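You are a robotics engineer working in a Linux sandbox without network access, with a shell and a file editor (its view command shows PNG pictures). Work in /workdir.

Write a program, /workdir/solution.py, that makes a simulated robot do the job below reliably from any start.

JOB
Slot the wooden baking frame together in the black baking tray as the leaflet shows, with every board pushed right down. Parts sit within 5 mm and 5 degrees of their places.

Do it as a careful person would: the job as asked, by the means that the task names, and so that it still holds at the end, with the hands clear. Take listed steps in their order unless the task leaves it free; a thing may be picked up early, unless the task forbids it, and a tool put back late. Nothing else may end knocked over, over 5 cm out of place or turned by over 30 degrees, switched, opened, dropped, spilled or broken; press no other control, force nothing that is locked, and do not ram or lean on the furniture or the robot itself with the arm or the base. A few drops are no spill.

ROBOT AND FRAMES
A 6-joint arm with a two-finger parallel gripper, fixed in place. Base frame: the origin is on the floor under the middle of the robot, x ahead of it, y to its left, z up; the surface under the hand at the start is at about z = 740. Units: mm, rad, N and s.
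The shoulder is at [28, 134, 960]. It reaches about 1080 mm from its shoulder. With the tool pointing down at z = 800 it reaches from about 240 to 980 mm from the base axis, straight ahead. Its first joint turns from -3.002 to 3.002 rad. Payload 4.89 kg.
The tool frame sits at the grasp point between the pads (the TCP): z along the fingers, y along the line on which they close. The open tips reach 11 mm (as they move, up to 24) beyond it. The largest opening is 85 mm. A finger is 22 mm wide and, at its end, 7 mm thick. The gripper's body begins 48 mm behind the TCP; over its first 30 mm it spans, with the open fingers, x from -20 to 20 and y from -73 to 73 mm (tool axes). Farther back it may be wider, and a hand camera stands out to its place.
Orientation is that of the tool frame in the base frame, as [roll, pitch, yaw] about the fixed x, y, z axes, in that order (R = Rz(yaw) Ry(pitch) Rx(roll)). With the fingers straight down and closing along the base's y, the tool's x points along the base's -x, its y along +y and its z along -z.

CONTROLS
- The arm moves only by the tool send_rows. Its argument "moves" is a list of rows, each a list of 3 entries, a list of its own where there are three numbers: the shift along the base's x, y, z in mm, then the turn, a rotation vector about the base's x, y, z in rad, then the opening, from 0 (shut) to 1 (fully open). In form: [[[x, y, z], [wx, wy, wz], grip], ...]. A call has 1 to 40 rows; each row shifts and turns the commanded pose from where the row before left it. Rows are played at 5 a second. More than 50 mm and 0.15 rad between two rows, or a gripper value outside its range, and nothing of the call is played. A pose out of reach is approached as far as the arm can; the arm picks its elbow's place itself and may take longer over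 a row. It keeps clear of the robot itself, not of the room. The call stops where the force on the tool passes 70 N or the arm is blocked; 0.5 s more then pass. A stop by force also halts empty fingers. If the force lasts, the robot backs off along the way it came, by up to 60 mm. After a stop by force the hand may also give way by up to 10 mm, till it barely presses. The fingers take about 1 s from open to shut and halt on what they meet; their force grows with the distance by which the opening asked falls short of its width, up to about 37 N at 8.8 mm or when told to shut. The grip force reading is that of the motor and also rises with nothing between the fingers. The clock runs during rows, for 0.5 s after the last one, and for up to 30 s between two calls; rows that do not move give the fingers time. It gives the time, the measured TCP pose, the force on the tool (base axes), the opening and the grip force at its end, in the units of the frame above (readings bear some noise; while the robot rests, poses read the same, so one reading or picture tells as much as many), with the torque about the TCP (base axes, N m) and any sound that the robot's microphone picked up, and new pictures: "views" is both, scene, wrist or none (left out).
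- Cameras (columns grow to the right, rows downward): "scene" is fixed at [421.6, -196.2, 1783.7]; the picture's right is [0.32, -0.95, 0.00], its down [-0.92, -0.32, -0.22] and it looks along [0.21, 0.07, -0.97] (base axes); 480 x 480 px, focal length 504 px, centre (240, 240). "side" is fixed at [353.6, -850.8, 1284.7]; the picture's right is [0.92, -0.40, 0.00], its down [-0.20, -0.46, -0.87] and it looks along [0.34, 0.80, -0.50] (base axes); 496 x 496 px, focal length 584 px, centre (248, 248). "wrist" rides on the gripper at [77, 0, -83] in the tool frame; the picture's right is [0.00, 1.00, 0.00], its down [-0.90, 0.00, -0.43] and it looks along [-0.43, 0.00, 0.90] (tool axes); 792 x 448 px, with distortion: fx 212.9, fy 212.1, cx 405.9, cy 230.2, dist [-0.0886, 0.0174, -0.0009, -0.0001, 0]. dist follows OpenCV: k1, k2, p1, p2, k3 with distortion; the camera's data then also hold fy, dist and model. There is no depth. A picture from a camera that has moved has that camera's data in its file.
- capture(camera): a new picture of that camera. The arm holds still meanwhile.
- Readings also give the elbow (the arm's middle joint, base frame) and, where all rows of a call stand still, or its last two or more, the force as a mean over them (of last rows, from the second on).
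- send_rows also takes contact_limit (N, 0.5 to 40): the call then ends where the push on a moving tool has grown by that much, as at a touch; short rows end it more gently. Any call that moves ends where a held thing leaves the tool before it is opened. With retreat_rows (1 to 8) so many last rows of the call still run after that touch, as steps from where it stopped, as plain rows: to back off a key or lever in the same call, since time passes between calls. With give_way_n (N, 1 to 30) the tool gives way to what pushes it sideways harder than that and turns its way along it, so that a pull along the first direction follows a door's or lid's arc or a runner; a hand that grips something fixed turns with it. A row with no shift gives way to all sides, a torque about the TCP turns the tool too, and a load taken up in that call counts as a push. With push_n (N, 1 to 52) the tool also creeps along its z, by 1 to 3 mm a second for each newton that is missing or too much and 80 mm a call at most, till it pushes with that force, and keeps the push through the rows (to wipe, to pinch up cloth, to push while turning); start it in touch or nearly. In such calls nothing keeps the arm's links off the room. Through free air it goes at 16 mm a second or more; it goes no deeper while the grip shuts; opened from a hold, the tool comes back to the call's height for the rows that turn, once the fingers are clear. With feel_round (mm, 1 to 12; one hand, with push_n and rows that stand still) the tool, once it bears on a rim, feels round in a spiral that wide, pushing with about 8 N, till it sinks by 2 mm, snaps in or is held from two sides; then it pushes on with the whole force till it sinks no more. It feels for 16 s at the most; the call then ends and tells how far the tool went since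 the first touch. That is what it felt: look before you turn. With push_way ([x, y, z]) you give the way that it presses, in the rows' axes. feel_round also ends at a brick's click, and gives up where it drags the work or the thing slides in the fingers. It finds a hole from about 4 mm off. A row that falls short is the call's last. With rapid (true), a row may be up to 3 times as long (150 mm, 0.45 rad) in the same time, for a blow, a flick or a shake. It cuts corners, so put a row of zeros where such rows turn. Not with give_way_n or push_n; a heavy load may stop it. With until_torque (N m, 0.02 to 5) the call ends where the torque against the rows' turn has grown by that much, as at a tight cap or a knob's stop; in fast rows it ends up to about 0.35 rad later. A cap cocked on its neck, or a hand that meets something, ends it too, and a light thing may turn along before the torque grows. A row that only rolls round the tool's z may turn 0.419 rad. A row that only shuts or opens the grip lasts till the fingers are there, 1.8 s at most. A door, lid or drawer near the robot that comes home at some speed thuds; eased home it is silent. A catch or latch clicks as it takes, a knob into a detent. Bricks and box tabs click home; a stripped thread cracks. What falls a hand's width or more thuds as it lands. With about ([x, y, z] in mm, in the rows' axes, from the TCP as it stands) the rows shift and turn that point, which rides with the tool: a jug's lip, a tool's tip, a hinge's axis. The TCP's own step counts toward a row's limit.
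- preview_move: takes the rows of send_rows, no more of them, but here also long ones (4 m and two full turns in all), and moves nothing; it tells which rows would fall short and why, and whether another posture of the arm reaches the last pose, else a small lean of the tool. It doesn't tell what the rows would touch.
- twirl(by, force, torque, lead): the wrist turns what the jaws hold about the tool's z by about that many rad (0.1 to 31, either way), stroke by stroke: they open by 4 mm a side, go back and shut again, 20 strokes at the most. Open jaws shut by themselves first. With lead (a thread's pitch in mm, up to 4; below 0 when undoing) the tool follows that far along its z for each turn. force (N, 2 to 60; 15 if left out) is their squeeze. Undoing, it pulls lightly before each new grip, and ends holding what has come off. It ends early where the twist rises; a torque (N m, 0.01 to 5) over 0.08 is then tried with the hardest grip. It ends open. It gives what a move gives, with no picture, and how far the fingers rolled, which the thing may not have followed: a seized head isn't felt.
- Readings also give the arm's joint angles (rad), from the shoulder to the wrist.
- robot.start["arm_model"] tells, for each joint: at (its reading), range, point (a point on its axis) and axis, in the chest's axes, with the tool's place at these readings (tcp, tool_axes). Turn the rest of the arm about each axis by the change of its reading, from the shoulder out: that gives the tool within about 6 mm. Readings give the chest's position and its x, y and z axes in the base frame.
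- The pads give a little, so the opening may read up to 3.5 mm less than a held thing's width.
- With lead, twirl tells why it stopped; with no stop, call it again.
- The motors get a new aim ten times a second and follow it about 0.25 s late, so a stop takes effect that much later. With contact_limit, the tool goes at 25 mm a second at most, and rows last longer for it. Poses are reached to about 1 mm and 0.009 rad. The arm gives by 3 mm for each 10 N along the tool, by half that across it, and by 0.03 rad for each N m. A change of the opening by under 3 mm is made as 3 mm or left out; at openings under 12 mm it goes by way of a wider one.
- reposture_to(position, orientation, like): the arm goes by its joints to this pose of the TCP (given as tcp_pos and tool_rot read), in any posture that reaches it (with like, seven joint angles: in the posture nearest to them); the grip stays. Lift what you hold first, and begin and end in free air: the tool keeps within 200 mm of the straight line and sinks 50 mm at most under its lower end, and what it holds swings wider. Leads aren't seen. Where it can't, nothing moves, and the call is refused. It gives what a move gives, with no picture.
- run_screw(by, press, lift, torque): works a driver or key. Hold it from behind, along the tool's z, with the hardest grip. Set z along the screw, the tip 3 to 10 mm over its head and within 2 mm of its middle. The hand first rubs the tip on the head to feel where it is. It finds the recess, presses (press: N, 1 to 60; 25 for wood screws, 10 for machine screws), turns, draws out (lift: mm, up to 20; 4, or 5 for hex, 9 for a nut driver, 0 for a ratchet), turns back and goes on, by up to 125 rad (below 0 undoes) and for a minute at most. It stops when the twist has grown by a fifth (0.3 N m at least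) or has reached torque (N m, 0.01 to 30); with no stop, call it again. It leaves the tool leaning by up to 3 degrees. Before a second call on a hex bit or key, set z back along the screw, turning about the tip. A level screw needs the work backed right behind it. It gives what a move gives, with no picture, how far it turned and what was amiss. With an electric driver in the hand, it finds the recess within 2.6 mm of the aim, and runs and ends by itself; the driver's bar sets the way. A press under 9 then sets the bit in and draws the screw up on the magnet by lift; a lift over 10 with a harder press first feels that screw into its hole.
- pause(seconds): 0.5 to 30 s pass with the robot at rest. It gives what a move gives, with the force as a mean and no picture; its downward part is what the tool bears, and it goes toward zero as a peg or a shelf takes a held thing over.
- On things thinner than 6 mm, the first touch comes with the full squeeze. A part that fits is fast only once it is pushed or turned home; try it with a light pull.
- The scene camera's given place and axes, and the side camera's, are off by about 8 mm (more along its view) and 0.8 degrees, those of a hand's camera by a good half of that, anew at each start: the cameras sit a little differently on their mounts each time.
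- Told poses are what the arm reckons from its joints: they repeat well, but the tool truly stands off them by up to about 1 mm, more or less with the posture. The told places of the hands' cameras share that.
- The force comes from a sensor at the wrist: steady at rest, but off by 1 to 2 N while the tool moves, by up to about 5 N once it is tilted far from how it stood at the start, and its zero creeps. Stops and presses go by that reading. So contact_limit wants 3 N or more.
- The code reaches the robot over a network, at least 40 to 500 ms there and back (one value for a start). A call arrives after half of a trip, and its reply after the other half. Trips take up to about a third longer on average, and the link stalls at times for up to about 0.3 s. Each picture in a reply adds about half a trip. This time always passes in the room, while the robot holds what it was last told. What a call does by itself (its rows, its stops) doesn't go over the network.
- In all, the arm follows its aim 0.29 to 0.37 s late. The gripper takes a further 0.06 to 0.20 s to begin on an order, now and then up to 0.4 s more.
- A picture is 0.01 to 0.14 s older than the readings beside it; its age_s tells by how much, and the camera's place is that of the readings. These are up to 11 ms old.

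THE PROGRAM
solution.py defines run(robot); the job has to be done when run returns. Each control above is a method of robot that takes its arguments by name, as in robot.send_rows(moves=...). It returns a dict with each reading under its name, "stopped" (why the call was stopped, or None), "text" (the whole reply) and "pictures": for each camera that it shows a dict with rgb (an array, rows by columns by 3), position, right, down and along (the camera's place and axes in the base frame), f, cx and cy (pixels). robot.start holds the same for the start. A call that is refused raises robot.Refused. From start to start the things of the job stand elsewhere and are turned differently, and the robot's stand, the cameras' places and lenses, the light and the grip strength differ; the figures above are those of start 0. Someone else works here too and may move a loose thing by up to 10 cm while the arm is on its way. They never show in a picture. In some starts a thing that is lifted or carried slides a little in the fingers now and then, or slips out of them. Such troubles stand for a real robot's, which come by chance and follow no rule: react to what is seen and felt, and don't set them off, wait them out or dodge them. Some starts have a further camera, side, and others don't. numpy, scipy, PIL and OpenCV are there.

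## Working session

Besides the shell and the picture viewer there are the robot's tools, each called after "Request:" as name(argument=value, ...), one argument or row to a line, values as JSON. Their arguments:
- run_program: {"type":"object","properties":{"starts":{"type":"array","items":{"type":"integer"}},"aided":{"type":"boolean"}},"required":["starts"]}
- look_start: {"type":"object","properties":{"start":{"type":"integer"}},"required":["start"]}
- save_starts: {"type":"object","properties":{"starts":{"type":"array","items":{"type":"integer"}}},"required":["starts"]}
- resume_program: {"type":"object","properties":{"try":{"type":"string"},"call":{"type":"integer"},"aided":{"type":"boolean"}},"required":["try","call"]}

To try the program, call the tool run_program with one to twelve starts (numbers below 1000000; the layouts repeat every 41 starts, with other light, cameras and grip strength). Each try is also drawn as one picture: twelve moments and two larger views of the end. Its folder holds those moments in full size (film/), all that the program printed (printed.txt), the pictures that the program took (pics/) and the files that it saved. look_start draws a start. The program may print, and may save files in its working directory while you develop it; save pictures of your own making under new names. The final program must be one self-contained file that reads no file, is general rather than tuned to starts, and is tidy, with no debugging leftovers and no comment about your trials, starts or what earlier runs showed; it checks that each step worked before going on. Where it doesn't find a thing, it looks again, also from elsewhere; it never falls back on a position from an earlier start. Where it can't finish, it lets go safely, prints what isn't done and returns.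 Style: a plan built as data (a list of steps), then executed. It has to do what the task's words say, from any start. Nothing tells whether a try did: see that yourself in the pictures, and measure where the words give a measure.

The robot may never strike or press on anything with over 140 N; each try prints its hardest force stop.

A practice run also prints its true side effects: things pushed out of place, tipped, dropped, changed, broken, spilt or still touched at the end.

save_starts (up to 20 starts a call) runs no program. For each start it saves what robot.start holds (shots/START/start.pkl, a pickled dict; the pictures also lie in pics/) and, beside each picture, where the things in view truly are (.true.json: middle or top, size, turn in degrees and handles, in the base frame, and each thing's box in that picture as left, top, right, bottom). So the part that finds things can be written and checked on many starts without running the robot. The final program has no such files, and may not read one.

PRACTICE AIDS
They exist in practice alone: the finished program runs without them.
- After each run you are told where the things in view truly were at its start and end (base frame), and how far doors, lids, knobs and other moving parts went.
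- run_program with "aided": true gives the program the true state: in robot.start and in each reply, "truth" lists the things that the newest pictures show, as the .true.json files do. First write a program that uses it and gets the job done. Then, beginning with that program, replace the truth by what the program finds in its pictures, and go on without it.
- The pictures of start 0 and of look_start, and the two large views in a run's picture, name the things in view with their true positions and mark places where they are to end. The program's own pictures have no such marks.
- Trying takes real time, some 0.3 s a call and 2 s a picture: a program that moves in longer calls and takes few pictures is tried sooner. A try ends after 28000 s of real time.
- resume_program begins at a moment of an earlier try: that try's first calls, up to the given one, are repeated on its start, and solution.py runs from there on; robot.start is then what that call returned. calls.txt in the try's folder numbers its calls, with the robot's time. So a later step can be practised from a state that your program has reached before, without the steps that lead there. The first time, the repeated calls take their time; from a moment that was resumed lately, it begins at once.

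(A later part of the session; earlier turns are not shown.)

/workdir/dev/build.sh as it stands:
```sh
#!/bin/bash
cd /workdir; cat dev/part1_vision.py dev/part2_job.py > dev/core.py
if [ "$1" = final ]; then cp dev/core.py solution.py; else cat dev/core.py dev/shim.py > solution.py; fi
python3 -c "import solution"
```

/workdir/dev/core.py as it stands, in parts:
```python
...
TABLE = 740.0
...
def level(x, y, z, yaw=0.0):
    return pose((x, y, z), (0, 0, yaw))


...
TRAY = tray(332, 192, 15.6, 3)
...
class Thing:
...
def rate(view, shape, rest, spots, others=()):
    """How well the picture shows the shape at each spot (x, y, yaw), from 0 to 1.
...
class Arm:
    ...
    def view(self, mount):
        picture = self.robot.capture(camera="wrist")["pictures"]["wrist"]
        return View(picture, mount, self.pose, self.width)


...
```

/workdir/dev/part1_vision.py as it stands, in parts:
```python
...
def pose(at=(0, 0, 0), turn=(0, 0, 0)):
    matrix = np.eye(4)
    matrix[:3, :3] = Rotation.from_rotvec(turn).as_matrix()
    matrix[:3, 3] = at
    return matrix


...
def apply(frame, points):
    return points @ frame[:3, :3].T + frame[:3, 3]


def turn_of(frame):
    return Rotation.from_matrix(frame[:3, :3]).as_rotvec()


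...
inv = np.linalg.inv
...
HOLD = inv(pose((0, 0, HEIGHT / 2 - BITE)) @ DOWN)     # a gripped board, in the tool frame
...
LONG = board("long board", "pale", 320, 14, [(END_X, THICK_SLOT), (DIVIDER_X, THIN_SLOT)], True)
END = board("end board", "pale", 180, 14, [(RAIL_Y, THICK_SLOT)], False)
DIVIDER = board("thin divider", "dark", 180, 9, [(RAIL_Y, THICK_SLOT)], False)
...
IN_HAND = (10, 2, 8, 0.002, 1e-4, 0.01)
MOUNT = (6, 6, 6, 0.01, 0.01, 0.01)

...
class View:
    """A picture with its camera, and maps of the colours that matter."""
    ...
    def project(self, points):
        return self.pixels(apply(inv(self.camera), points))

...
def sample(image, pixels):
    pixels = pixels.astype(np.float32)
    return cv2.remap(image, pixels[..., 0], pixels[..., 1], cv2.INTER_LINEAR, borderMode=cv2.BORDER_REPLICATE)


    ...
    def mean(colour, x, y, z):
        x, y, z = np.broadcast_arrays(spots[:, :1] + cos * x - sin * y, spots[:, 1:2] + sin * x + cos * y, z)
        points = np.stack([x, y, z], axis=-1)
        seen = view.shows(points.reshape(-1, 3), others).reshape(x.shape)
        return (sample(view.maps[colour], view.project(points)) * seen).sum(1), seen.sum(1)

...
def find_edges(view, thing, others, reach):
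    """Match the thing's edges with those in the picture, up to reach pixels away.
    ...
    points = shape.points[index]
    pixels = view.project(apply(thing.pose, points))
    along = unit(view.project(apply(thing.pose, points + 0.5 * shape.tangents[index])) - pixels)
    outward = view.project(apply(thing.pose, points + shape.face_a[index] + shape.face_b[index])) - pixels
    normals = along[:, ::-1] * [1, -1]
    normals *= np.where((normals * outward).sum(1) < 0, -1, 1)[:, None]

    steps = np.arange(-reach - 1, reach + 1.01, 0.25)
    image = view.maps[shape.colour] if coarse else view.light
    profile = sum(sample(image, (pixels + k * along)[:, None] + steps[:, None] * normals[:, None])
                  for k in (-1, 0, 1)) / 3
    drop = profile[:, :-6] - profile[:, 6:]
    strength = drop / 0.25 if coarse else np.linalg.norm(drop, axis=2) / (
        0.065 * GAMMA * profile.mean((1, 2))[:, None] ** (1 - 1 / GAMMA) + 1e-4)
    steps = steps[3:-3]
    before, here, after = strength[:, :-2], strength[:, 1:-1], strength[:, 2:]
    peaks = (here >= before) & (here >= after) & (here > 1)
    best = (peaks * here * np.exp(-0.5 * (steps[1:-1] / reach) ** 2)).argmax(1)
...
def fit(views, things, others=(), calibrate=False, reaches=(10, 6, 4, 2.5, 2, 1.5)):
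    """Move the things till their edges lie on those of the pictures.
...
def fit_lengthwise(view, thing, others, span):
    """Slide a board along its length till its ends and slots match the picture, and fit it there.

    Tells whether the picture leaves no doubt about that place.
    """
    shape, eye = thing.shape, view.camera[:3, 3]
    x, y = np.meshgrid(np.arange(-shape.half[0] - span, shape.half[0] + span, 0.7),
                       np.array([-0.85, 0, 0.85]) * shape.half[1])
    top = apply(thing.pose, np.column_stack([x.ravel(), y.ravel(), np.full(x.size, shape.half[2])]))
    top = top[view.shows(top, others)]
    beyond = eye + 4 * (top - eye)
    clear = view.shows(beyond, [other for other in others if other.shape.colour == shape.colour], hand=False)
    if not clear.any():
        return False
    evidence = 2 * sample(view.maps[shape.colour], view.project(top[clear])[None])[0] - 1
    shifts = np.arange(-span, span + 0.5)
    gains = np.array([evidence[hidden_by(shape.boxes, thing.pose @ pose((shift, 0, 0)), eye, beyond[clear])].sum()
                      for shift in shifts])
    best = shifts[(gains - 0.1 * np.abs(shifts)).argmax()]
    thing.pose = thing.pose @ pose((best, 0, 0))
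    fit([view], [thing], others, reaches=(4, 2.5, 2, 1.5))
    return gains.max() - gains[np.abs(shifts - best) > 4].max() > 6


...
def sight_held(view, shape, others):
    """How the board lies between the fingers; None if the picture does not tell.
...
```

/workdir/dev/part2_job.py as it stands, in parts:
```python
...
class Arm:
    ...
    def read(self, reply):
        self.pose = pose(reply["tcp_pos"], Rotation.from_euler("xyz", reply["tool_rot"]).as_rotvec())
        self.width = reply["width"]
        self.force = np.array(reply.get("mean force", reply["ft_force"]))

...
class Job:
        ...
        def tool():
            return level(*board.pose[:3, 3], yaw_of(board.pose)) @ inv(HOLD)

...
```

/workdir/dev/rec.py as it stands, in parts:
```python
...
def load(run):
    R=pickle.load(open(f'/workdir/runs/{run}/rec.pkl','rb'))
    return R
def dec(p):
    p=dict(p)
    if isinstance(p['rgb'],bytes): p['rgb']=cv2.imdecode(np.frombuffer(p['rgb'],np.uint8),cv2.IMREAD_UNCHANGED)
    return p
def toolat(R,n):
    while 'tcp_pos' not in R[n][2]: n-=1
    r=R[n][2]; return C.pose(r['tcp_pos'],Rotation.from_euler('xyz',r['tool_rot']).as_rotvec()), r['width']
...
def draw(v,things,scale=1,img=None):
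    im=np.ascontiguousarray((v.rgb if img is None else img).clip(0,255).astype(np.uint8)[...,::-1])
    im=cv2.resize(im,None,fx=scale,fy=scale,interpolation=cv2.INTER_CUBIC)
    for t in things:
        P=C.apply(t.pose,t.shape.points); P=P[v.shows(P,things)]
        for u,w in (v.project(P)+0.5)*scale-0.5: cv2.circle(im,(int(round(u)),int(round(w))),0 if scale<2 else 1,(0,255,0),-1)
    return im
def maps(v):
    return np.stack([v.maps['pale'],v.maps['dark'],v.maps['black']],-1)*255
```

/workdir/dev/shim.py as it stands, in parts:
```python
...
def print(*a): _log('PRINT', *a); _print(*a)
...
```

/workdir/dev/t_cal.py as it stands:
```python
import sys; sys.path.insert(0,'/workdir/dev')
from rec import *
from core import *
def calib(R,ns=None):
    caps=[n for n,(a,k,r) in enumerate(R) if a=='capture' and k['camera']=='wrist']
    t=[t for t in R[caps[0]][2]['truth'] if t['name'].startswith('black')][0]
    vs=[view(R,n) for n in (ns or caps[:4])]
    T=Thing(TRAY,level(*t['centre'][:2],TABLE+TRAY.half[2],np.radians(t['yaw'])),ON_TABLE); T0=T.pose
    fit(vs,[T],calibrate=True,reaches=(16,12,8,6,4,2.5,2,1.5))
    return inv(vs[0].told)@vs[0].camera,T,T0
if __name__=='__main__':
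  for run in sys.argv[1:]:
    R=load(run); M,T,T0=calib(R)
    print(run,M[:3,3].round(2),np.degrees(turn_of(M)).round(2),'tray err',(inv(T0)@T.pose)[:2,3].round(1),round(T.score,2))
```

```bash
cd /workdir && cat runs/014_start4/log.txt | cut -c1-220 | head -30; cat > dev/t.py <<'E'
import sys; sys.path.insert(0,'/workdir/dev')
from rec import *
from core import *
R=load('014_start4')
caps=[n for n,(a,k,r) in enumerate(R) if a=='capture' and k['camera']=='wrist']
v=view(R,caps[0])
rest=level(0,0,TABLE+7.8)
sp=np.array([[588,-51,np.pi/2]])
print(rate(v,TRAY,rest,sp))
T=Thing(TRAY,level(588,-51,747.8,np.pi/2))
a=draw(v,[T]); b=draw(v,[T],img=maps(v))
cv2.imwrite('dev/t.png',np.vstack([a,b]))
E
python3 dev/t.py
```

```text
  #1 t3 n11 d[-255.0, 160.4, -24.5]  -> [299.8, 249.9, 1029.5] F [0.0, -0.3, 0.1] w 85.1  
  #2 capture scene
     TRUTH black(588 -51 748 y90 t0) end b(619 -451 775 y-100 t0) end b(745 -472 775 y-100 t0) long (646 164 775 y-2 t0) long (648 228 775 y-2 t0) thin (556 -441 775 y-100 t0) thin (682 -462 775 y-100 t0)
   found (596.8 -28.6 747.8 y-89.92 p0.00 r0.00) [('long', '(657.2 260.1 775.0 y-0.72 p0.00 r0.00)', 0.96), ('long', '(655.4 192.9 775.0 y0.19 p0.00 r0.00)', 0.97), ('end ', '(625.8 -438.5 775.0 y81.24 p0.00 r0.00)', 0.9
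== calibrate []
  #3 t12 n17 d[286.9, -305.0, -130.0]  -> [586.9, -55.9, 900.0] F [-0.3, 0.2, 0.1] w 85.1  
  #4 capture wrist
     TRUTH bakin(939 -160 873 y-81 t0) dryin(647 196 751 y-2 t0) dryin(650 -457 751 y-100 t0)
PRINT measure the tray: the hand camera does not find the tray
== calibrate []
  #5 t21 n17 d[-286.9, 305.0, 130.0]  -> [299.8, 249.4, 1029.8] F [0.0, -0.1, 0.1] w 85.1  
  #6 capture scene
   found (596.8 -28.6 747.8 y-89.92 p0.00 r0.00) [('long', '(657.2 260.8 775.0 y-0.57 p0.00 r0.00)', 0.95), ('long', '(655.4 192.7 775.0 y-0.29 p0.00 r0.00)', 0.97), ('end ', '(755.3 -460.0 775.0 y81.16 p0.00 r0.00)', 0.
  #7 t30 n17 d[286.9, -305.0, -130.0]  -> [587.1, -55.2, 900.1] F [-0.1, 0.2, 0.2] w 85.1  
  #8 capture wrist
PRINT measure the tray: the hand camera does not find the tray
== calibrate []
  #9 t39 n17 d[-286.9, 305.0, 130.0]  -> [299.8, 249.7, 1029.9] F [-0.3, 0.0, -0.2] w 85.1  
  #10 capture scene
   found (596.8 -28.6 747.8 y-89.92 p0.00 r0.00) [('long', '(657.2 260.4 775.0 y-0.86 p0.00 r0.00)', 0.96), ('long', '(655.4 192.9 775.0 y0.19 p0.00 r0.00)', 0.97), ('end ', '(755.9 -462.8 775.0 y77.21 p0.00 r0.00)', 0.9
  #11 t48 n17 d[286.9, -305.0, -130.0]  -> [586.9, -55.9, 899.3] F [-0.4, 0.5, 0.2] w 85.1  
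  #12 capture wrist
PRINT measure the tray: the hand camera does not find the tray
== calibrate []
  #13 t56 n17 d[-286.9, 305.0, 130.0]  -> [299.5, 250.1, 1030.1] F [0.0, -0.2, 0.0] w 85.1  
  #14 capture scene
   found (596.8 -28.6 747.8 y-89.92 p0.00 r0.00) [('long', '(657.2 260.0 775.0 y-0.92 p0.00 r0.00)', 0.96), ('long', '(655.4 192.7 775.0 y-0.29 p0.00 r0.00)', 0.97), ('end ', '(755.9 -462.9 775.0 y77.16 p0.00 r0.00)', 0.
  #15 t65 n17 d[286.9, -305.0, -130.0]  -> [586.9, -55.5, 899.8] F [-0.1, 0.3, 0.2] w 85.1  
  #16 capture wrist
PRINT measure the tray: the hand camera does not find the tray
[0.06666853]
```

View /workdir/dev/t.png

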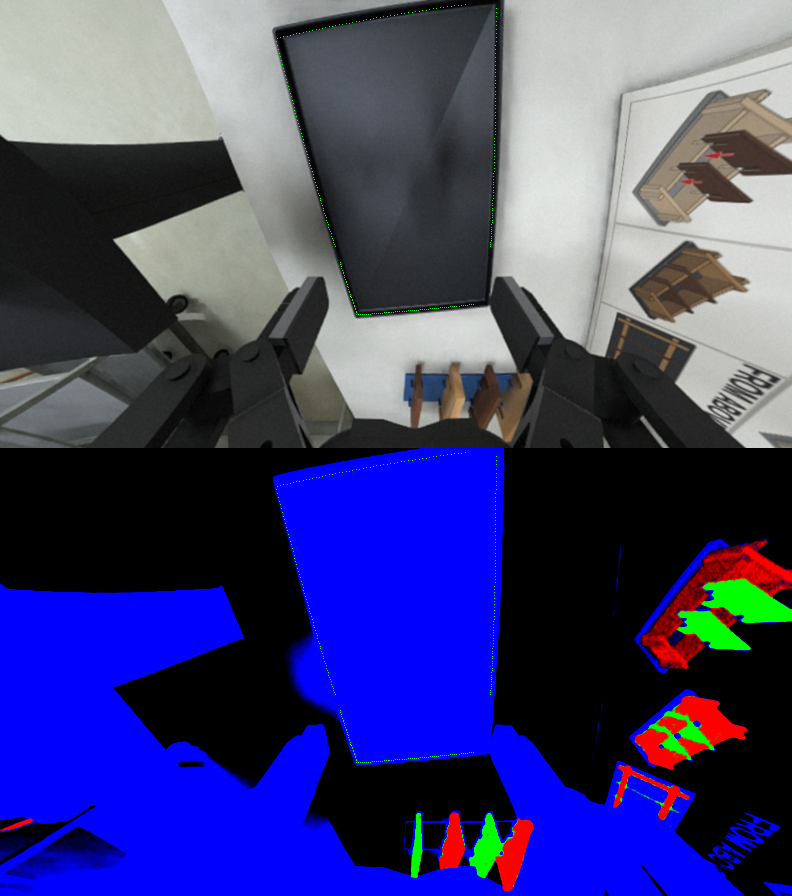

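```bash
cd /workdir && cat dev/t_held.py; python3 - <<'E'
import sys; sys.path.insert(0,'/workdir/dev')
from rec import *
R=load('014_start5')
for n,(a,k,r) in enumerate(R):
    if a=='capture' and 'truth' in r: print(r['truth'][0]); print(r.keys()); break
E
grep -n -E "held|PRINT|== " runs/014_start5/log.txt | cut -c1-150 | tail -32
```

```text
import sys; sys.path.insert(0,'/workdir/dev')
from t_cal import *
SH={'long ':LONG,'end b':END,'thin ':DIVIDER}
ims=[]
for run in sys.argv[1:]:
    R=load(run); M,T,_=calib(R); last=None; import collections; cnt=collections.Counter()
    for n,(name,kw,rep) in enumerate(R):
        if name!='capture' or kw['camera']!='wrist' or toolat(R,n)[1]>20: continue
        v=view(R,n,M)
        bs=[t for t in rep['truth'] if t['name'][:5] in SH]
        if not bs: continue
        t=min(bs,key=lambda t:np.linalg.norm(np.array(t['centre'])-v.tool[:3,3])); sh=SH[t['name'][:5]]
        oth=[Thing(SH[b['name'][:5]],level(*b['centre'],np.radians(b['yaw']))) for b in bs if b is not t and b['centre'][2]==773]
        th=Thing(sh,v.tool@HOLD,IN_HAND)
        true=apply(inv(th.pose),np.array(t['centre'],float))
        fit([v],[th],oth,reaches=(8,4,2.5))
        ok=fit_lengthwise(v,th,oth,40)
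        rel=inv(v.tool@HOLD)@th.pose; t2=Thing(sh,th.pose,TILTING); fit([v],[t2],oth,reaches=(2.5,2.5,2,1.5)); r2=inv(v.tool@HOLD)@t2.pose
        tp=np.degrees(np.arcsin(v.tool[2,0]))
        key=(sh.name,round(v.tool[2,3],-1))
        if key==last or cnt[sh.name]>3: continue
        cnt[sh.name]+=1
        last=key
        print(run[4:],n,sh.name[:4],'z%d'%v.tool[2,3],'true',true.round(1),t['tilt'],'got',rel[:3,3].round(1),'%.2f'%th.score,'' if ok else 'DOUBT','| %.1f %.1f p%.1f %.2f'%(r2[0,3],r2[2,3],np.degrees(turn_of(r2))[1],t2.score),'toolp %.1f'%tp)
        if not ok: ims.append(draw(v,[th])[:,250:560])
if ims: cv2.imwrite('/workdir/dev/o.png',np.hstack(ims[:4]))
{'name': 'black baking tray', 'centre': [619.0, -84.0, 748.0], 'size': [332.0, 192.0, 16.0], 'yaw': -26.0, 'tilt': 0, 'foot_top_z': [740.0, 756.0]}
dict_keys(['stopped', 'text', 'taken', 'truth', 'pictures'])
59:== put_down ['long board']
63:   held (-1.0 1.7 1.2 y-0.31 p0.00 r-0.02) 0.77
68:   held (-1.2 1.8 0.8 y-0.13 p0.00 r-0.01) 0.92
77:== fetch ['end board']
89:== put_down ['end board']
93:   held (-0.3 -0.0 -0.0 y-0.25 p0.00 r0.00) 0.95
98:   held (-0.3 0.1 0.0 y-0.26 p0.00 r-0.00) 0.91
110:== fetch ['end board']
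121:== put_down ['end board']
125:   held (0.5 0.1 -1.0 y-0.19 p0.00 r-0.00) 0.95
130:   held (0.3 0.1 -0.9 y-0.20 p0.00 r-0.00) 0.94
141:== fetch ['thin divider']
153:== put_down ['thin divider']
157:   held (1.3 0.3 -0.8 y-0.88 p6.00 r0.10) 0.84
162:   held (1.1 0.3 -0.0 y-0.49 p3.00 r0.06) 0.92
174:== fetch ['thin divider']
187:== put_down ['thin divider']
191:   held (0.8 0.0 0.2 y-0.94 p6.00 r0.10) 0.89
196:   held (1.0 0.1 0.9 y-0.63 p3.00 r0.00) 0.95
202:PRINT slot in the second divider: the thin divider does not go right down
203:== put_down ['thin divider']
207:   held (0.4 -0.4 2.5 y-0.15 p0.00 r-0.02) 0.67
212:   held (0.8 -0.5 3.1 y-0.14 p0.00 r-0.04) 0.87
218:PRINT slot in the second divider: the thin divider does not go right down
219:== put_down ['thin divider']
223:   held (0.7 0.1 -0.4 y-0.47 p-0.00 r0.04) 0.82
228:   held (1.5 -0.6 5.7 y-0.52 p0.00 r-0.03) 0.69
234:PRINT slot in the second divider: the thin divider does not go right down
235:== put_down ['thin divider']
239:   held (2.2 0.1 0.5 y-2.13 p9.99 r0.36) 0.86
244:   held (2.0 0.1 0.6 y-2.15 p9.99 r0.37) 0.95
251:PRINT slot in the second divider: the thin divider does not go right down
```

```bash
cd /workdir && sed -n '187,251p' runs/014_start5/log.txt | grep -v " n2 d" | cut -c1-190 | sed "s/{'contact_limit': \([0-9]*\)}/cl\1/; s/the force on the tool changed.*//" | grep -v "^   tray"; cat > dev/t.py <<'E'
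import sys; sys.path.insert(0,'/workdir/dev')
from t_cal import *
ims=[]
for run,idx in (('014_start5',[-8,-7]),('014_start6',[-2,-1])):
    R=load(run); M,T,_=calib(R)
    ns=[n for n,(a,k,r) in enumerate(R) if a=='capture' and k['camera']=='wrist' and toolat(R,n)[1]<20]
    for i in idx:
        v=view(R,ns[i],M); th=Thing(DIVIDER,v.tool@HOLD)
        ims.append(cv2.resize(draw(v,[])[60:400,340:470],None,fx=2.4,fy=2.4,interpolation=cv2.INTER_CUBIC))
cv2.imwrite('dev/t.png',np.hstack(ims))
E
python3 dev/t.py
```

```text
== put_down ['thin divider']
  #124 t222 n19 d[186.6, 314.9, 76.9]  -> [659.0, -103.9, 894.3] F [-0.3, -1.4, 0.1] w 8.8  
  #125 capture wrist
     TRUTH thin (658 -105 876 y-116 t0)
   held (0.8 0.0 0.2 y-0.94 p6.00 r0.10) 0.89
  #126 t225 n4 d[0.7, 0.8, -38.3]  -> [659.3, -103.7, 856.0] F [0.5, -0.3, 0.1] w 8.8  
  #127 capture wrist
     TRUTH thin (658 -107 839 y-115 t6)
   held (1.0 0.1 0.9 y-0.63 p3.00 r0.00) 0.95
  #130 t232 n18 d[0.0, 0.0, -61.0] cl6 -> [660.1, -103.5, 795.7] F [1.0, 0.4, 2.7] w 8.8  
  #131 t233 n11 d[0.0, 0.0, -13.0] cl10 -> [660.2, -103.4, 795.4] F [0.4, 0.1, 2.3] w 8.8 STOP in row 5: 
  #132 t236 n13 d[0.0, 0.0, 60.8]  -> [659.7, -103.6, 855.9] F [0.0, -0.2, 0.0] w 8.8  
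PRINT slot in the second divider: the thin divider does not go right down
== put_down ['thin divider']
  #133 t238 n4 d[-0.6, -0.1, 38.8]  -> [659.2, -104.1, 894.6] F [0.1, -0.7, -0.7] w 8.8  
  #134 capture wrist
     TRUTH end b(500 -30 773 y-115 t0) end b(738 -145 773 y-116 t0) long (593 -142 773 y-26 t0) long (644 -34 773 y-26 t0) thin (579 -69 773 y-116 t0) thin (659 -106 877 y-116 t0)
   held (0.4 -0.4 2.5 y-0.15 p0.00 r-0.02) 0.67
  #135 t241 n4 d[-0.8, -2.2, -40.5]  -> [658.6, -106.6, 854.2] F [0.2, -1.0, 0.0] w 8.8  
  #136 capture wrist
     TRUTH thin (658 -108 836 y-115 t0)
   held (0.8 -0.5 3.1 y-0.14 p0.00 r-0.04) 0.87
  #139 t246 n18 d[0.0, 0.0, -61.0] cl6 -> [659.0, -105.5, 816.0] F [0.9, 0.0, -1.4] w 8.8 STOP in row 13: 
  #140 t249 n10 d[-0.3, -0.6, -23.1] cl14 -> [659.2, -106.1, 797.1] F [2.4, 5.6, 6.1] w 8.8  
  #141 t252 n13 d[0.0, 0.0, 61.0]  -> [657.9, -107.4, 854.3] F [-0.1, -0.7, -1.3] w 8.8  
PRINT slot in the second divider: the thin divider does not go right down
== put_down ['thin divider']
  #142 t254 n4 d[0.7, 0.5, 41.1]  -> [658.7, -106.6, 895.3] F [-0.1, -0.8, -0.4] w 8.8  
  #143 capture wrist
     TRUTH black(618 -85 748 y-26 t0) end b(500 -31 773 y-116 t0) end b(737 -146 773 y-116 t0) long (592 -143 773 y-26 t0) long (644 -35 773 y-26 t0) thin (658 -108 878 y-116 t2)
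   held (0.7 0.1 -0.4 y-0.47 p-0.00 r0.04) 0.82
  #144 t256 n4 d[-1.2, -1.4, -37.6]  -> [658.0, -108.4, 857.8] F [-0.5, -1.1, -0.1] w 8.8  
  #145 capture wrist
     TRUTH thin (657 -110 840 y-116 t2)
   held (1.5 -0.6 5.7 y-0.52 p0.00 r-0.03) 0.69
  #148 t264 n18 d[0.0, 0.0, -61.0] cl6 -> [657.6, -106.1, 797.8] F [0.8, 1.5, -0.3] w 8.8 STOP in row 17: 
  #149 t265 n5 d[-0.3, -1.3, -7.5] cl14 -> [657.3, -106.8, 795.3] F [3.4, 5.7, 8.7] w 8.8  
  #150 t269 n13 d[0.0, 0.0, 61.0]  -> [656.0, -108.2, 851.7] F [-0.1, -0.8, 0.0] w 8.8  
PRINT slot in the second divider: the thin divider does not go right down
== put_down ['thin divider']
  #151 t270 n4 d[1.2, 1.1, 43.7]  -> [657.6, -107.7, 895.5] F [0.0, -0.6, -1.1] w 8.8  
  #152 capture wrist
     TRUTH black(617 -88 748 y-26 t0) end b(498 -32 773 y-116 t0) end b(735 -149 773 y-116 t0) long (589 -145 773 y-26 t0) long (642 -37 773 y-26 t0) thin (577 -71 773 y-116 t1) thin (657 -1
   held (2.2 0.1 0.5 y-2.13 p9.99 r0.36) 0.86
  #153 t273 n5 d[-1.7, -1.6, -38.3]  -> [655.9, -108.8, 856.6] F [1.2, -1.6, 0.8] w 8.8  
  #154 capture wrist
     TRUTH end b(497 -32 773 y-116 t0) end b(734 -149 773 y-116 t0) long (641 -36 773 y-26 t0) thin (576 -71 773 y-116 t1) thin (654 -113 840 y-115 t13)
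   held (2.0 0.1 0.6 y-2.15 p9.99 r0.37) 0.95
  #158 t279 n18 d[0.0, 0.0, -61.0] cl6 -> [656.6, -107.6, 834.9] F [-0.3, -0.6, 0.9] w 8.8 STOP in row 9: 
  #159 t281 n16 d[0.3, -0.2, -39.4] cl14 -> [656.5, -107.5, 833.9] F [0.3, -1.4, -0.4] w 8.8 STOP in row 5: 
  #160 t283 n6 d[0.0, 0.0, 22.6]  -> [656.5, -107.5, 857.0] F [0.9, -0.5, 0.0] w 8.8  
PRINT slot in the second divider: the thin divider does not go right down
```

View /workdir/dev/t.png

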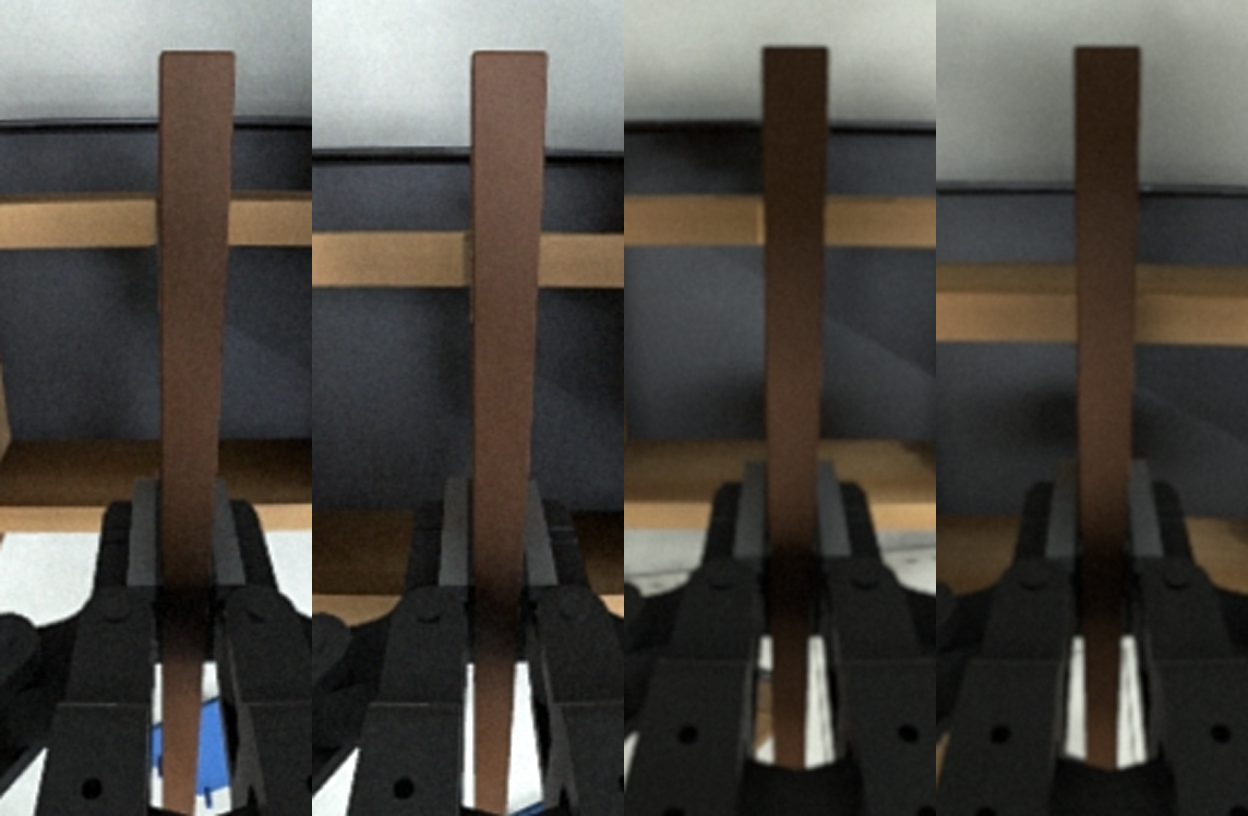

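```bash
cd /workdir && python3 - <<'E'
import re
p='dev/part1_vision.py'; s=open(p).read()
s=s.replace('''    image = view.maps[shape.colour] if coarse else view.light
''','''    image = view.maps["black" if shape is TRAY else "wood"] if coarse else view.light
''')
s=s.replace('''[other for other in others if other.shape.colour == shape.colour], hand=False)''','''[other for other in others if other.shape is not TRAY], hand=False)''')
s=s.replace('''evidence = 2 * sample(view.maps[shape.colour], view.project''','''evidence = 2 * sample(view.maps["wood"], view.project''')
s=s.replace("MOUNT = (6, 6, 6,","MOUNT = (6, 6, 10,")
open(p,'w').write(s)
E
dev/build.sh
cat > dev/held_set.py <<'E'
import sys,glob,os; sys.path.insert(0,'/workdir/dev')
from t_cal import *
SH={'long ':LONG,'end b':END,'thin ':DIVIDER}
out=[]
for d in sorted(glob.glob('/workdir/runs/01[1-9]_*')+glob.glob('/workdir/runs/02*')):
    run=os.path.basename(d)
    if not os.path.exists(d+'/rec.pkl') or run in('014_start4',): continue
    R=load(run)
    try: M,T,_=calib(R)
    except Exception as e: continue
    if T.score<0.7: print(run,'bad cal'); continue
    known={}; seen=set()
    for n,(name,kw,rep) in enumerate(R):
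        if name!='capture' or kw['camera']!='wrist' or not 6<toolat(R,n)[1]<17: continue
        tool,w=toolat(R,n)
        bs=[t for t in rep['truth'] if t['name'][:5] in SH]
        if not bs: continue
        t=min(bs,key=lambda t:np.linalg.norm(np.array(t['centre'])-tool[:3,3]))
        if np.linalg.norm(np.array(t['centre'])-tool[:3,3])>60: continue
        key=(t['name'],tuple(np.round(tool[:3,3]/20)))
        if key in seen: continue
        seen.add(key)
        oth=[(b['name'][:5],b['centre'],b['yaw']) for b in bs if b is not t and b['centre'][2]==773]
        out.append(dict(run=run,n=n,M=M,tool=tool,w=w,pic=rep['pictures']['wrist'],t=t,oth=oth))
pickle.dump(out,open('/workdir/dev/held.pkl','wb')); print(len(out))
E
python3 dev/held_set.py
cat > dev/t_held.py <<'E'
import sys; sys.path.insert(0,'/workdir/dev')
from t_cal import *
import time
SH={'long ':LONG,'end b':END,'thin ':DIVIDER}
S=pickle.load(open('/workdir/dev/held.pkl','rb')); E={}
t0=time.time()
for s in S:
    v=View(dec(s['pic']),s['M'],s['tool'],s['w']); t=s['t']; sh=SH[t['name'][:5]]
    oth=[Thing(SH[a],level(*c,np.radians(y))) for a,c,y in s['oth']]
    th=sight_held(v,sh,oth)
    true=apply(inv(v.tool@HOLD),np.array(t['centre'],float))
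    if th is None: print(s['run'],s['n'],sh.name,'NONE',true.round(1),t['tilt']); continue
    rel=inv(v.tool@HOLD)@th.pose; e=rel[:3,3]-true; tilt=np.degrees(np.arccos(min(1,th.pose[2,2])))
    E.setdefault(sh.name,[]).append([*e,tilt-t['tilt'],th.score])
    if abs(e[0])>2.2 or abs(e[2])>3.5 or abs(tilt-t['tilt'])>1.6 or th.score<0.6: print(s['run'],s['n'],sh.name[:4],'true',true.round(1),t['tilt'],'got',rel[:3,3].round(1),'%.1f %.2f'%(tilt,th.score))
for k,e in E.items(): e=np.array(e); print(k,len(e),e.mean(0).round(2),e.std(0).round(2))
print(time.time()-t0)
E
python3 dev/t_held.py
```

```text
211
011_start1 84 end board NONE [-28.4   0.1  -3.8] 5
011_start15 71 end  true [ 0.2  0.9 -0.3] 0 got [-2.8  1.  -0.7] 0.1 0.85
012_start15 24 long true [-2.1 -1.   0.4] 0 got [-2.9 -1.5  2.7] 3.0 0.83
012_start15 54 long true [-2.7 -0.3  0.1] 0 got [-5.  -1.  -4.2] 2.9 0.73
012_start15 76 end  true [ 0.7  0.4 -0.2] 0 got [ 1.7 -0.4  5.2] 6.1 0.82
012_start2 79 end board NONE [0.2 0.  0.4] 0
012_start3 86 long true [-0.4 -0.3 -2.8] 2 got [-1.9  1.1 -6. ] 0.2 0.72
012_start3 127 end board NONE [-0.1  0.4  0.9] 0
013_start15 38 long true [-0.9 -0.6  1.1] 0 got [-1.4 -1.4 -3.6] 2.8 0.78
013_start15 40 long true [-0.1 -0.5  1. ] 0 got [ 2.2 -2.3  9.8] 10.2 0.63
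013_start3 24 long board NONE [1.6 0.2 0.5] 0
013_start3 45 long true [0.9 0.4 0.5] 0 got [0.7 1.5 7.1] 6.0 0.64
013_start3 120 thin true [-0.5 -0.1 -1.2] 0 got [-2.  -1.5 -0.2] 0.1 0.58
014_start11 24 long true [-3.8  0.4  0.4] 0 got [-6.5  1.  -1. ] 0.2 0.70
014_start5 102 thin true [-1.4 -0.5  1. ] 0 got [ 1.2 -0.3  3.7] 0.1 0.76
014_start5 104 thin true [-1.1  0.3  1. ] 6 got [ 1.1  0.3 -0. ] 3.0 0.92
014_start5 127 thin true [-1.7 -0.2  0.7] 6 got [1.  0.1 1.1] 3.2 0.92
014_start7 115 thin true [-1.5  0.1 -0.7] 0 got [-1.7  1.1 -1.2] 0.6 0.55
014_start8 105 thin true [1.2 0.6 0.9] 1 got [-0.2  1.1 -2.8] 0.3 0.80
014_start8 107 thin true [1.4 0.1 1.2] 0 got [-0.1  0.7 -2.8] 0.3 0.80
long board 89 [-0.29  0.32 -0.1   0.43  0.82] [1.15 0.87 1.55 1.34 0.08]
end board 65 [-0.1   0.14 -1.    0.3   0.91] [0.97 0.95 1.09 0.77 0.04]
thin divider 53 [-0.12 -0.08 -1.15  0.02  0.74] [1.08 0.94 1.59 0.65 0.08]
83.41525864601135
```

```bash
cd /workdir && cat > dev/t.py <<'E'
import sys; sys.path.insert(0,'/workdir/dev')
from t_cal import *
SH={'long ':LONG,'end b':END,'thin ':DIVIDER}
S=pickle.load(open('/workdir/dev/held.pkl','rb')); ims=[]
want=[(a.split(':')[0],int(a.split(':')[1])) for a in sys.argv[1:]]
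for s in S:
    if (s['run'],s['n']) not in want: continue
    v=View(dec(s['pic']),s['M'],s['tool'],s['w']); t=s['t']; sh=SH[t['name'][:5]]
    th=Thing(sh,v.tool@HOLD,IN_HAND)
    ims.append(draw(v,[th],scale=2)[:760,700:920])
    print(s['run'],s['n'],s['M'][:3,3].round(1),np.degrees(turn_of(s['M'])).round(2))
cv2.imwrite('dev/t.png',np.hstack(ims))
E
python3 dev/t.py 013_start15:38 013_start15:40 013_start3:24 013_start3:45 012_start2:79 014_start11:24
```

```text
012_start2 79 [1.9 0.8 0.6] [-0.33 -0.31 -0.07]
013_start15 38 [-2.7  0.1  0.1] [-0.06 -0.17 -0.29]
013_start15 40 [-2.7  0.1  0.1] [-0.06 -0.17 -0.29]
013_start3 24 [-0.2 -1.8 -4.3] [-0.32  0.38 -0.15]
013_start3 45 [-0.2 -1.8 -4.3] [-0.32  0.38 -0.15]
014_start11 24 [-0.8  1.4  0.2] [-0.35 -0.19 -0.05]
```

View /workdir/dev/t.png

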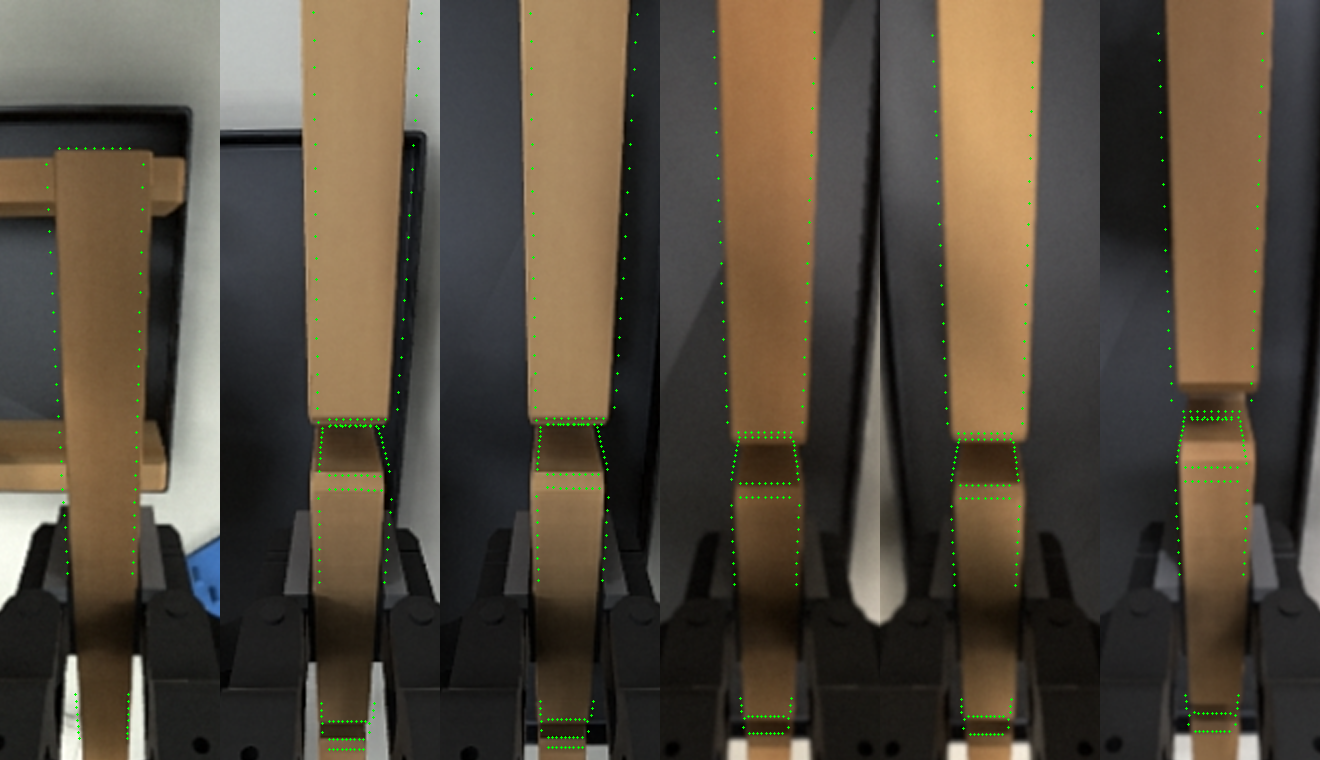

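```bash
cd /workdir && cat > dev/t.py <<'E'
import sys; sys.path.insert(0,'/workdir/dev')
from t_cal import *
SH={'long ':LONG,'end b':END,'thin ':DIVIDER}
S=pickle.load(open('/workdir/dev/held.pkl','rb')); ims=[]
want=[(a.split(':')[0],int(a.split(':')[1])) for a in sys.argv[1:]]
for s in S:
    if (s['run'],s['n']) not in want: continue
    v=View(dec(s['pic']),s['M'],s['tool'],s['w']); t=s['t']; sh=SH[t['name'][:5]]
    oth=[Thing(SH[a],level(*c,np.radians(y))) for a,c,y in s['oth']]
    th=Thing(sh,v.tool@HOLD,IN_HAND)
    fit([v],[th],oth,reaches=(10,6,4,2.5)); a=(inv(v.tool@HOLD)@th.pose)[:3,3].round(1)
    ok=fit_lengthwise(v,th,oth,40); rel=inv(v.tool@HOLD)@th.pose
    print(s['run'],s['n'],a,rel[:3,3].round(1),np.degrees(turn_of(rel)).round(2),ok,round(th.score,2),len(oth))
    idx,px,nr,off=find_edges(v,th,oth,1.5)
    im=cv2.resize(np.ascontiguousarray(v.rgb[...,::-1]).astype(np.uint8),None,fx=3,fy=3,interpolation=cv2.INTER_CUBIC)
    for p,o in zip(v.project(apply(th.pose,sh.points[idx])),off):
        cv2.circle(im,tuple(int(round(q)) for q in (p+.5)*3-.5),1,(255,0,0) if np.isnan(o) else (0,255,0) if abs(o)<.8 else (0,0,255),-1)
    ims.append(im[100:1180,1080:1330])
cv2.imwrite('dev/t.png',np.hstack(ims))
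E
python3 dev/t.py 013_start15:38 013_start15:40 013_start3:24 013_start3:45 012_start2:79 014_start11:24
```

```text
012_start2 79 [ 0.2  0.8 -0.2] [ 0.2  0.8 -0.3] [-0.   -0.   -0.33] False 0.94 2
013_start15 38 [-1.8 -1.5 -0. ] [-1.7 -1.4 -0.4] [-0.01  0.    0.21] False 0.74 1
013_start15 40 [-1.7 -1.1  0.5] [-1.5 -1.1  0.1] [-0.01  0.    0.13] False 0.74 1
013_start3 24 [ 2.2  0.9 -0.4] [ 0.2  0.9 -1. ] [ 0.   -0.    0.02] False 0.79 0
013_start3 45 [-1.1  0.9  0. ] [-0.9  0.9 -0.3] [ 0.01 -0.   -0.02] False 0.79 1
014_start11 24 [-5.   1.1  0.1] [-6.5  1.  -1. ] [-0.02 -0.   -0.11] True 0.7 0
```

View /workdir/dev/t.png

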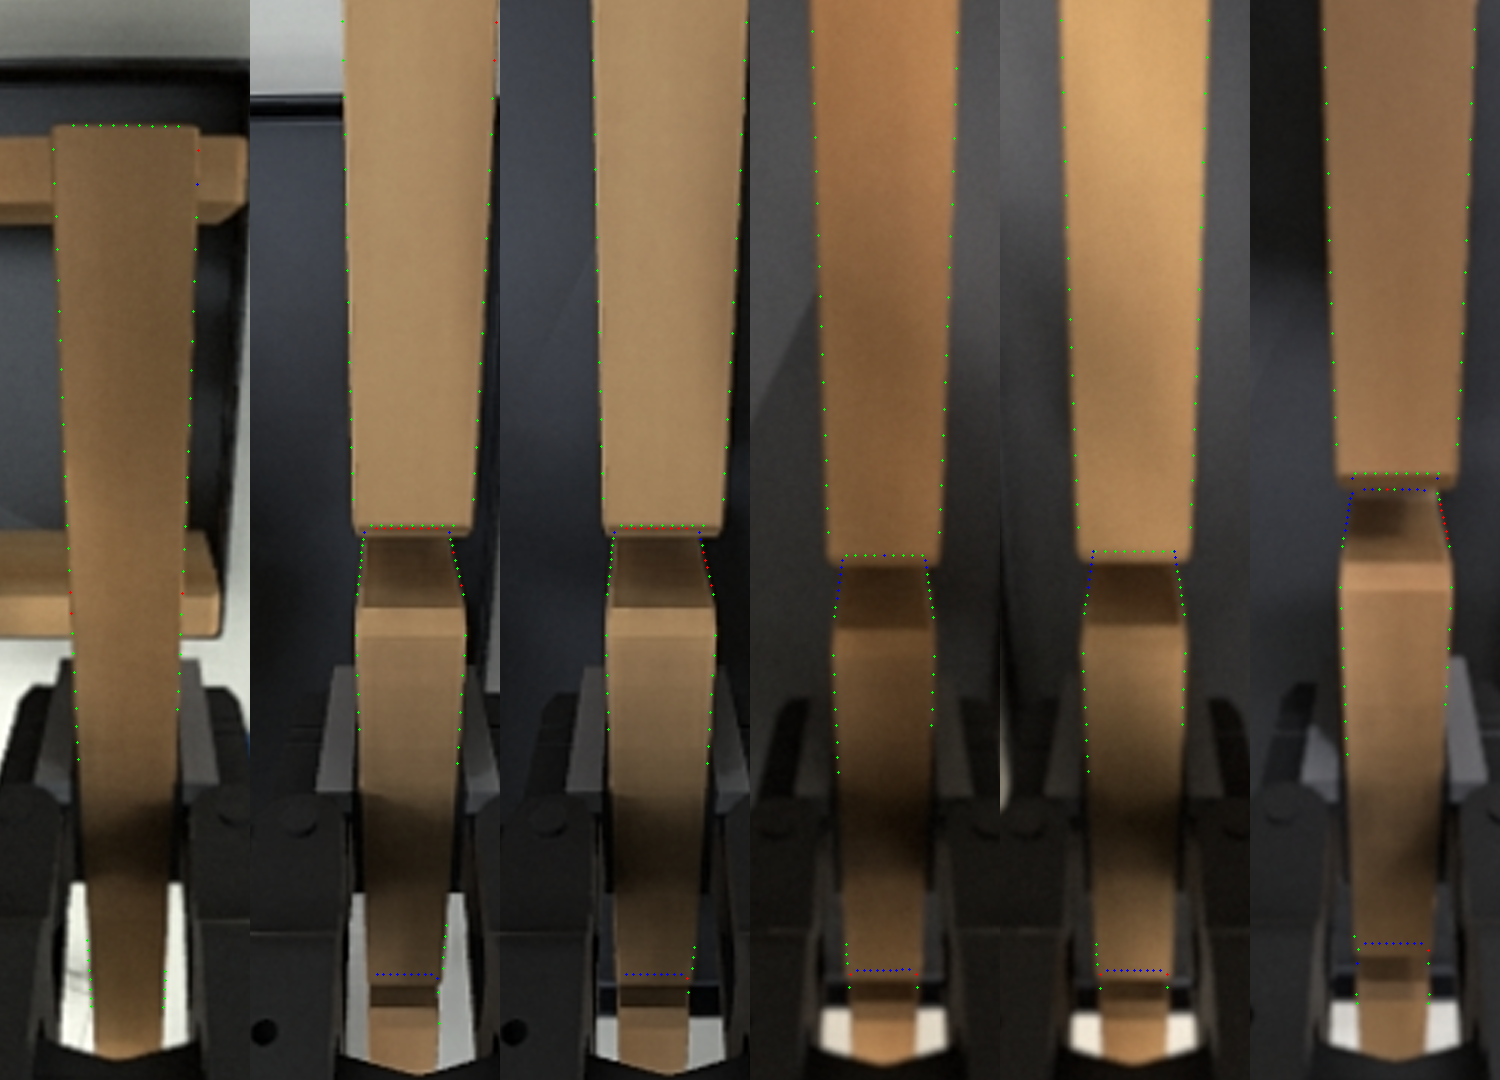

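```bash
cd /workdir && dev/lg 014_start11 "== put_down" 16 10 210; cat > dev/t.py <<'E'
import sys; sys.path.insert(0,'/workdir/dev')
from t_cal import *
R=load('014_start11'); M,T,_=calib(R)
ns=[n for n,(a,k,r) in enumerate(R) if a=='capture' and k['camera']=='wrist'][4:6]
ims=[]
for n in ns:
    v=view(R,n,M); t=min([t for t in R[n][2]['truth'] if t['name'][:4]=='long'],key=lambda t:abs(t['centre'][1]-v.tool[1,3]))
    th=Thing(LONG,level(*t['centre'],np.radians(t['yaw']))); P=th.pose
    a=draw(v,[th],3)
    fit([v],[th]); r=(inv(P)@th.pose)[:3,3].round(1); ok=fit_lengthwise(v,th,[],30); print(n,r,(inv(P)@th.pose)[:3,3].round(1),ok,th.score)
    ims+=[a[:1150,1080:1380],draw(v,[th],3)[:1150,1080:1380]]
cv2.imwrite('dev/t.png',np.hstack(ims))
E
python3 dev/t.py
```

```text
  #6 capture wrist
  #7 t19 n12 d[50.0, 130.4, -120.0]  -> [817.7, -88.5, 859.6] F [-0.2, 0.0, 0.5] w 85.3  
  #8 capture wrist
  #9 t23 n14 d[-99.7, -10.1, 40.0]  -> [717.7, -98.1, 899.7] F [0.2, 0.2, 0.2] w 85.3  
  #10 capture wrist
   mount [-0.78  1.44  0.15] [-0.35 -0.19 -0.05] tray (764.7 -124.1 747.8 y1.52 p-0.00 r-0.00) 1.0 scene [-11.   3.   0.]
== fetch ['long board']
  #11 t28 n17 d[58.8, 248.4, 0.0]  -> [776.2, 150.3, 900.0] F [-0.1, 0.2, -0.3] w 38.0  
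  #12 capture wrist
   sight long board guess (815.0 141.0 775.0 y-13.40 p0.00 r0.00) ('(819.1 133.5 775.1 y-14.65 p-0.03 r0.02)', 0.94)
  #13 t30 n4 d[41.0, -16.3, -65.9]  -> [817.3, 133.6, 833.2] F [-0.1, 0.2, 0.7] w 38.0  
  #14 capture wrist
  #18 t37 n11 d[0.0, 0.0, -41.0] cl6 -> [824.0, 132.2, 792.8] F [-0.1, -0.1, 0.3] w 38.0  
  #19 t40 n4 d[0.0, 0.0, 0.0]  -> [824.0, 132.2, 792.8] F [-0.2, -0.3, 0.4] w 13.9  
   grasped (824.6 132.1 775.0 y-14.68 p0.04 r-0.03)
  #20 t41 n4 d[0.0, 0.0, 25.0]  -> [823.9, 132.5, 817.4] F [0.2, 0.2, -1.3] w 13.9  
== put_down ['long board']
  #21 t45 n16 d[-96.4, -197.2, 77.0]  -> [727.3, -65.0, 895.1] F [-0.1, 0.2, -1.4] w 13.9  
  #22 capture wrist
     TRUTH long (723 -65 877 y1 t0)
   held (-5.0 0.8 0.4 y-0.05 p0.00 r-0.01) 0.69
   tray (764.7 -124.1 747.8 y1.50 p-0.00 r-0.00) 1.0 
  #23 t49 n10 d[40.0, 0.3, -84.4]  -> [767.8, -64.4, 810.6] F [0.0, -0.2, -1.5] w 13.9  
  #24 capture wrist
     TRUTH long (764 -64 793 y1 t0)
   held (-4.8 1.0 -0.4 y-0.11 p0.00 r-0.02) 0.73
  #28 t56 n6 d[0.0, 0.0, -15.0] cl6 -> [768.6, -65.0, 796.9] F [-0.1, -0.1, -1.2] w 13.9  
12 [-1.   0.3  0.1] [-1.   0.3  0.1] True 0.9440298507462687
14 [-1.3  0.3  0.2] [-1.2  0.3  0.4] True 0.9509803921568627
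```

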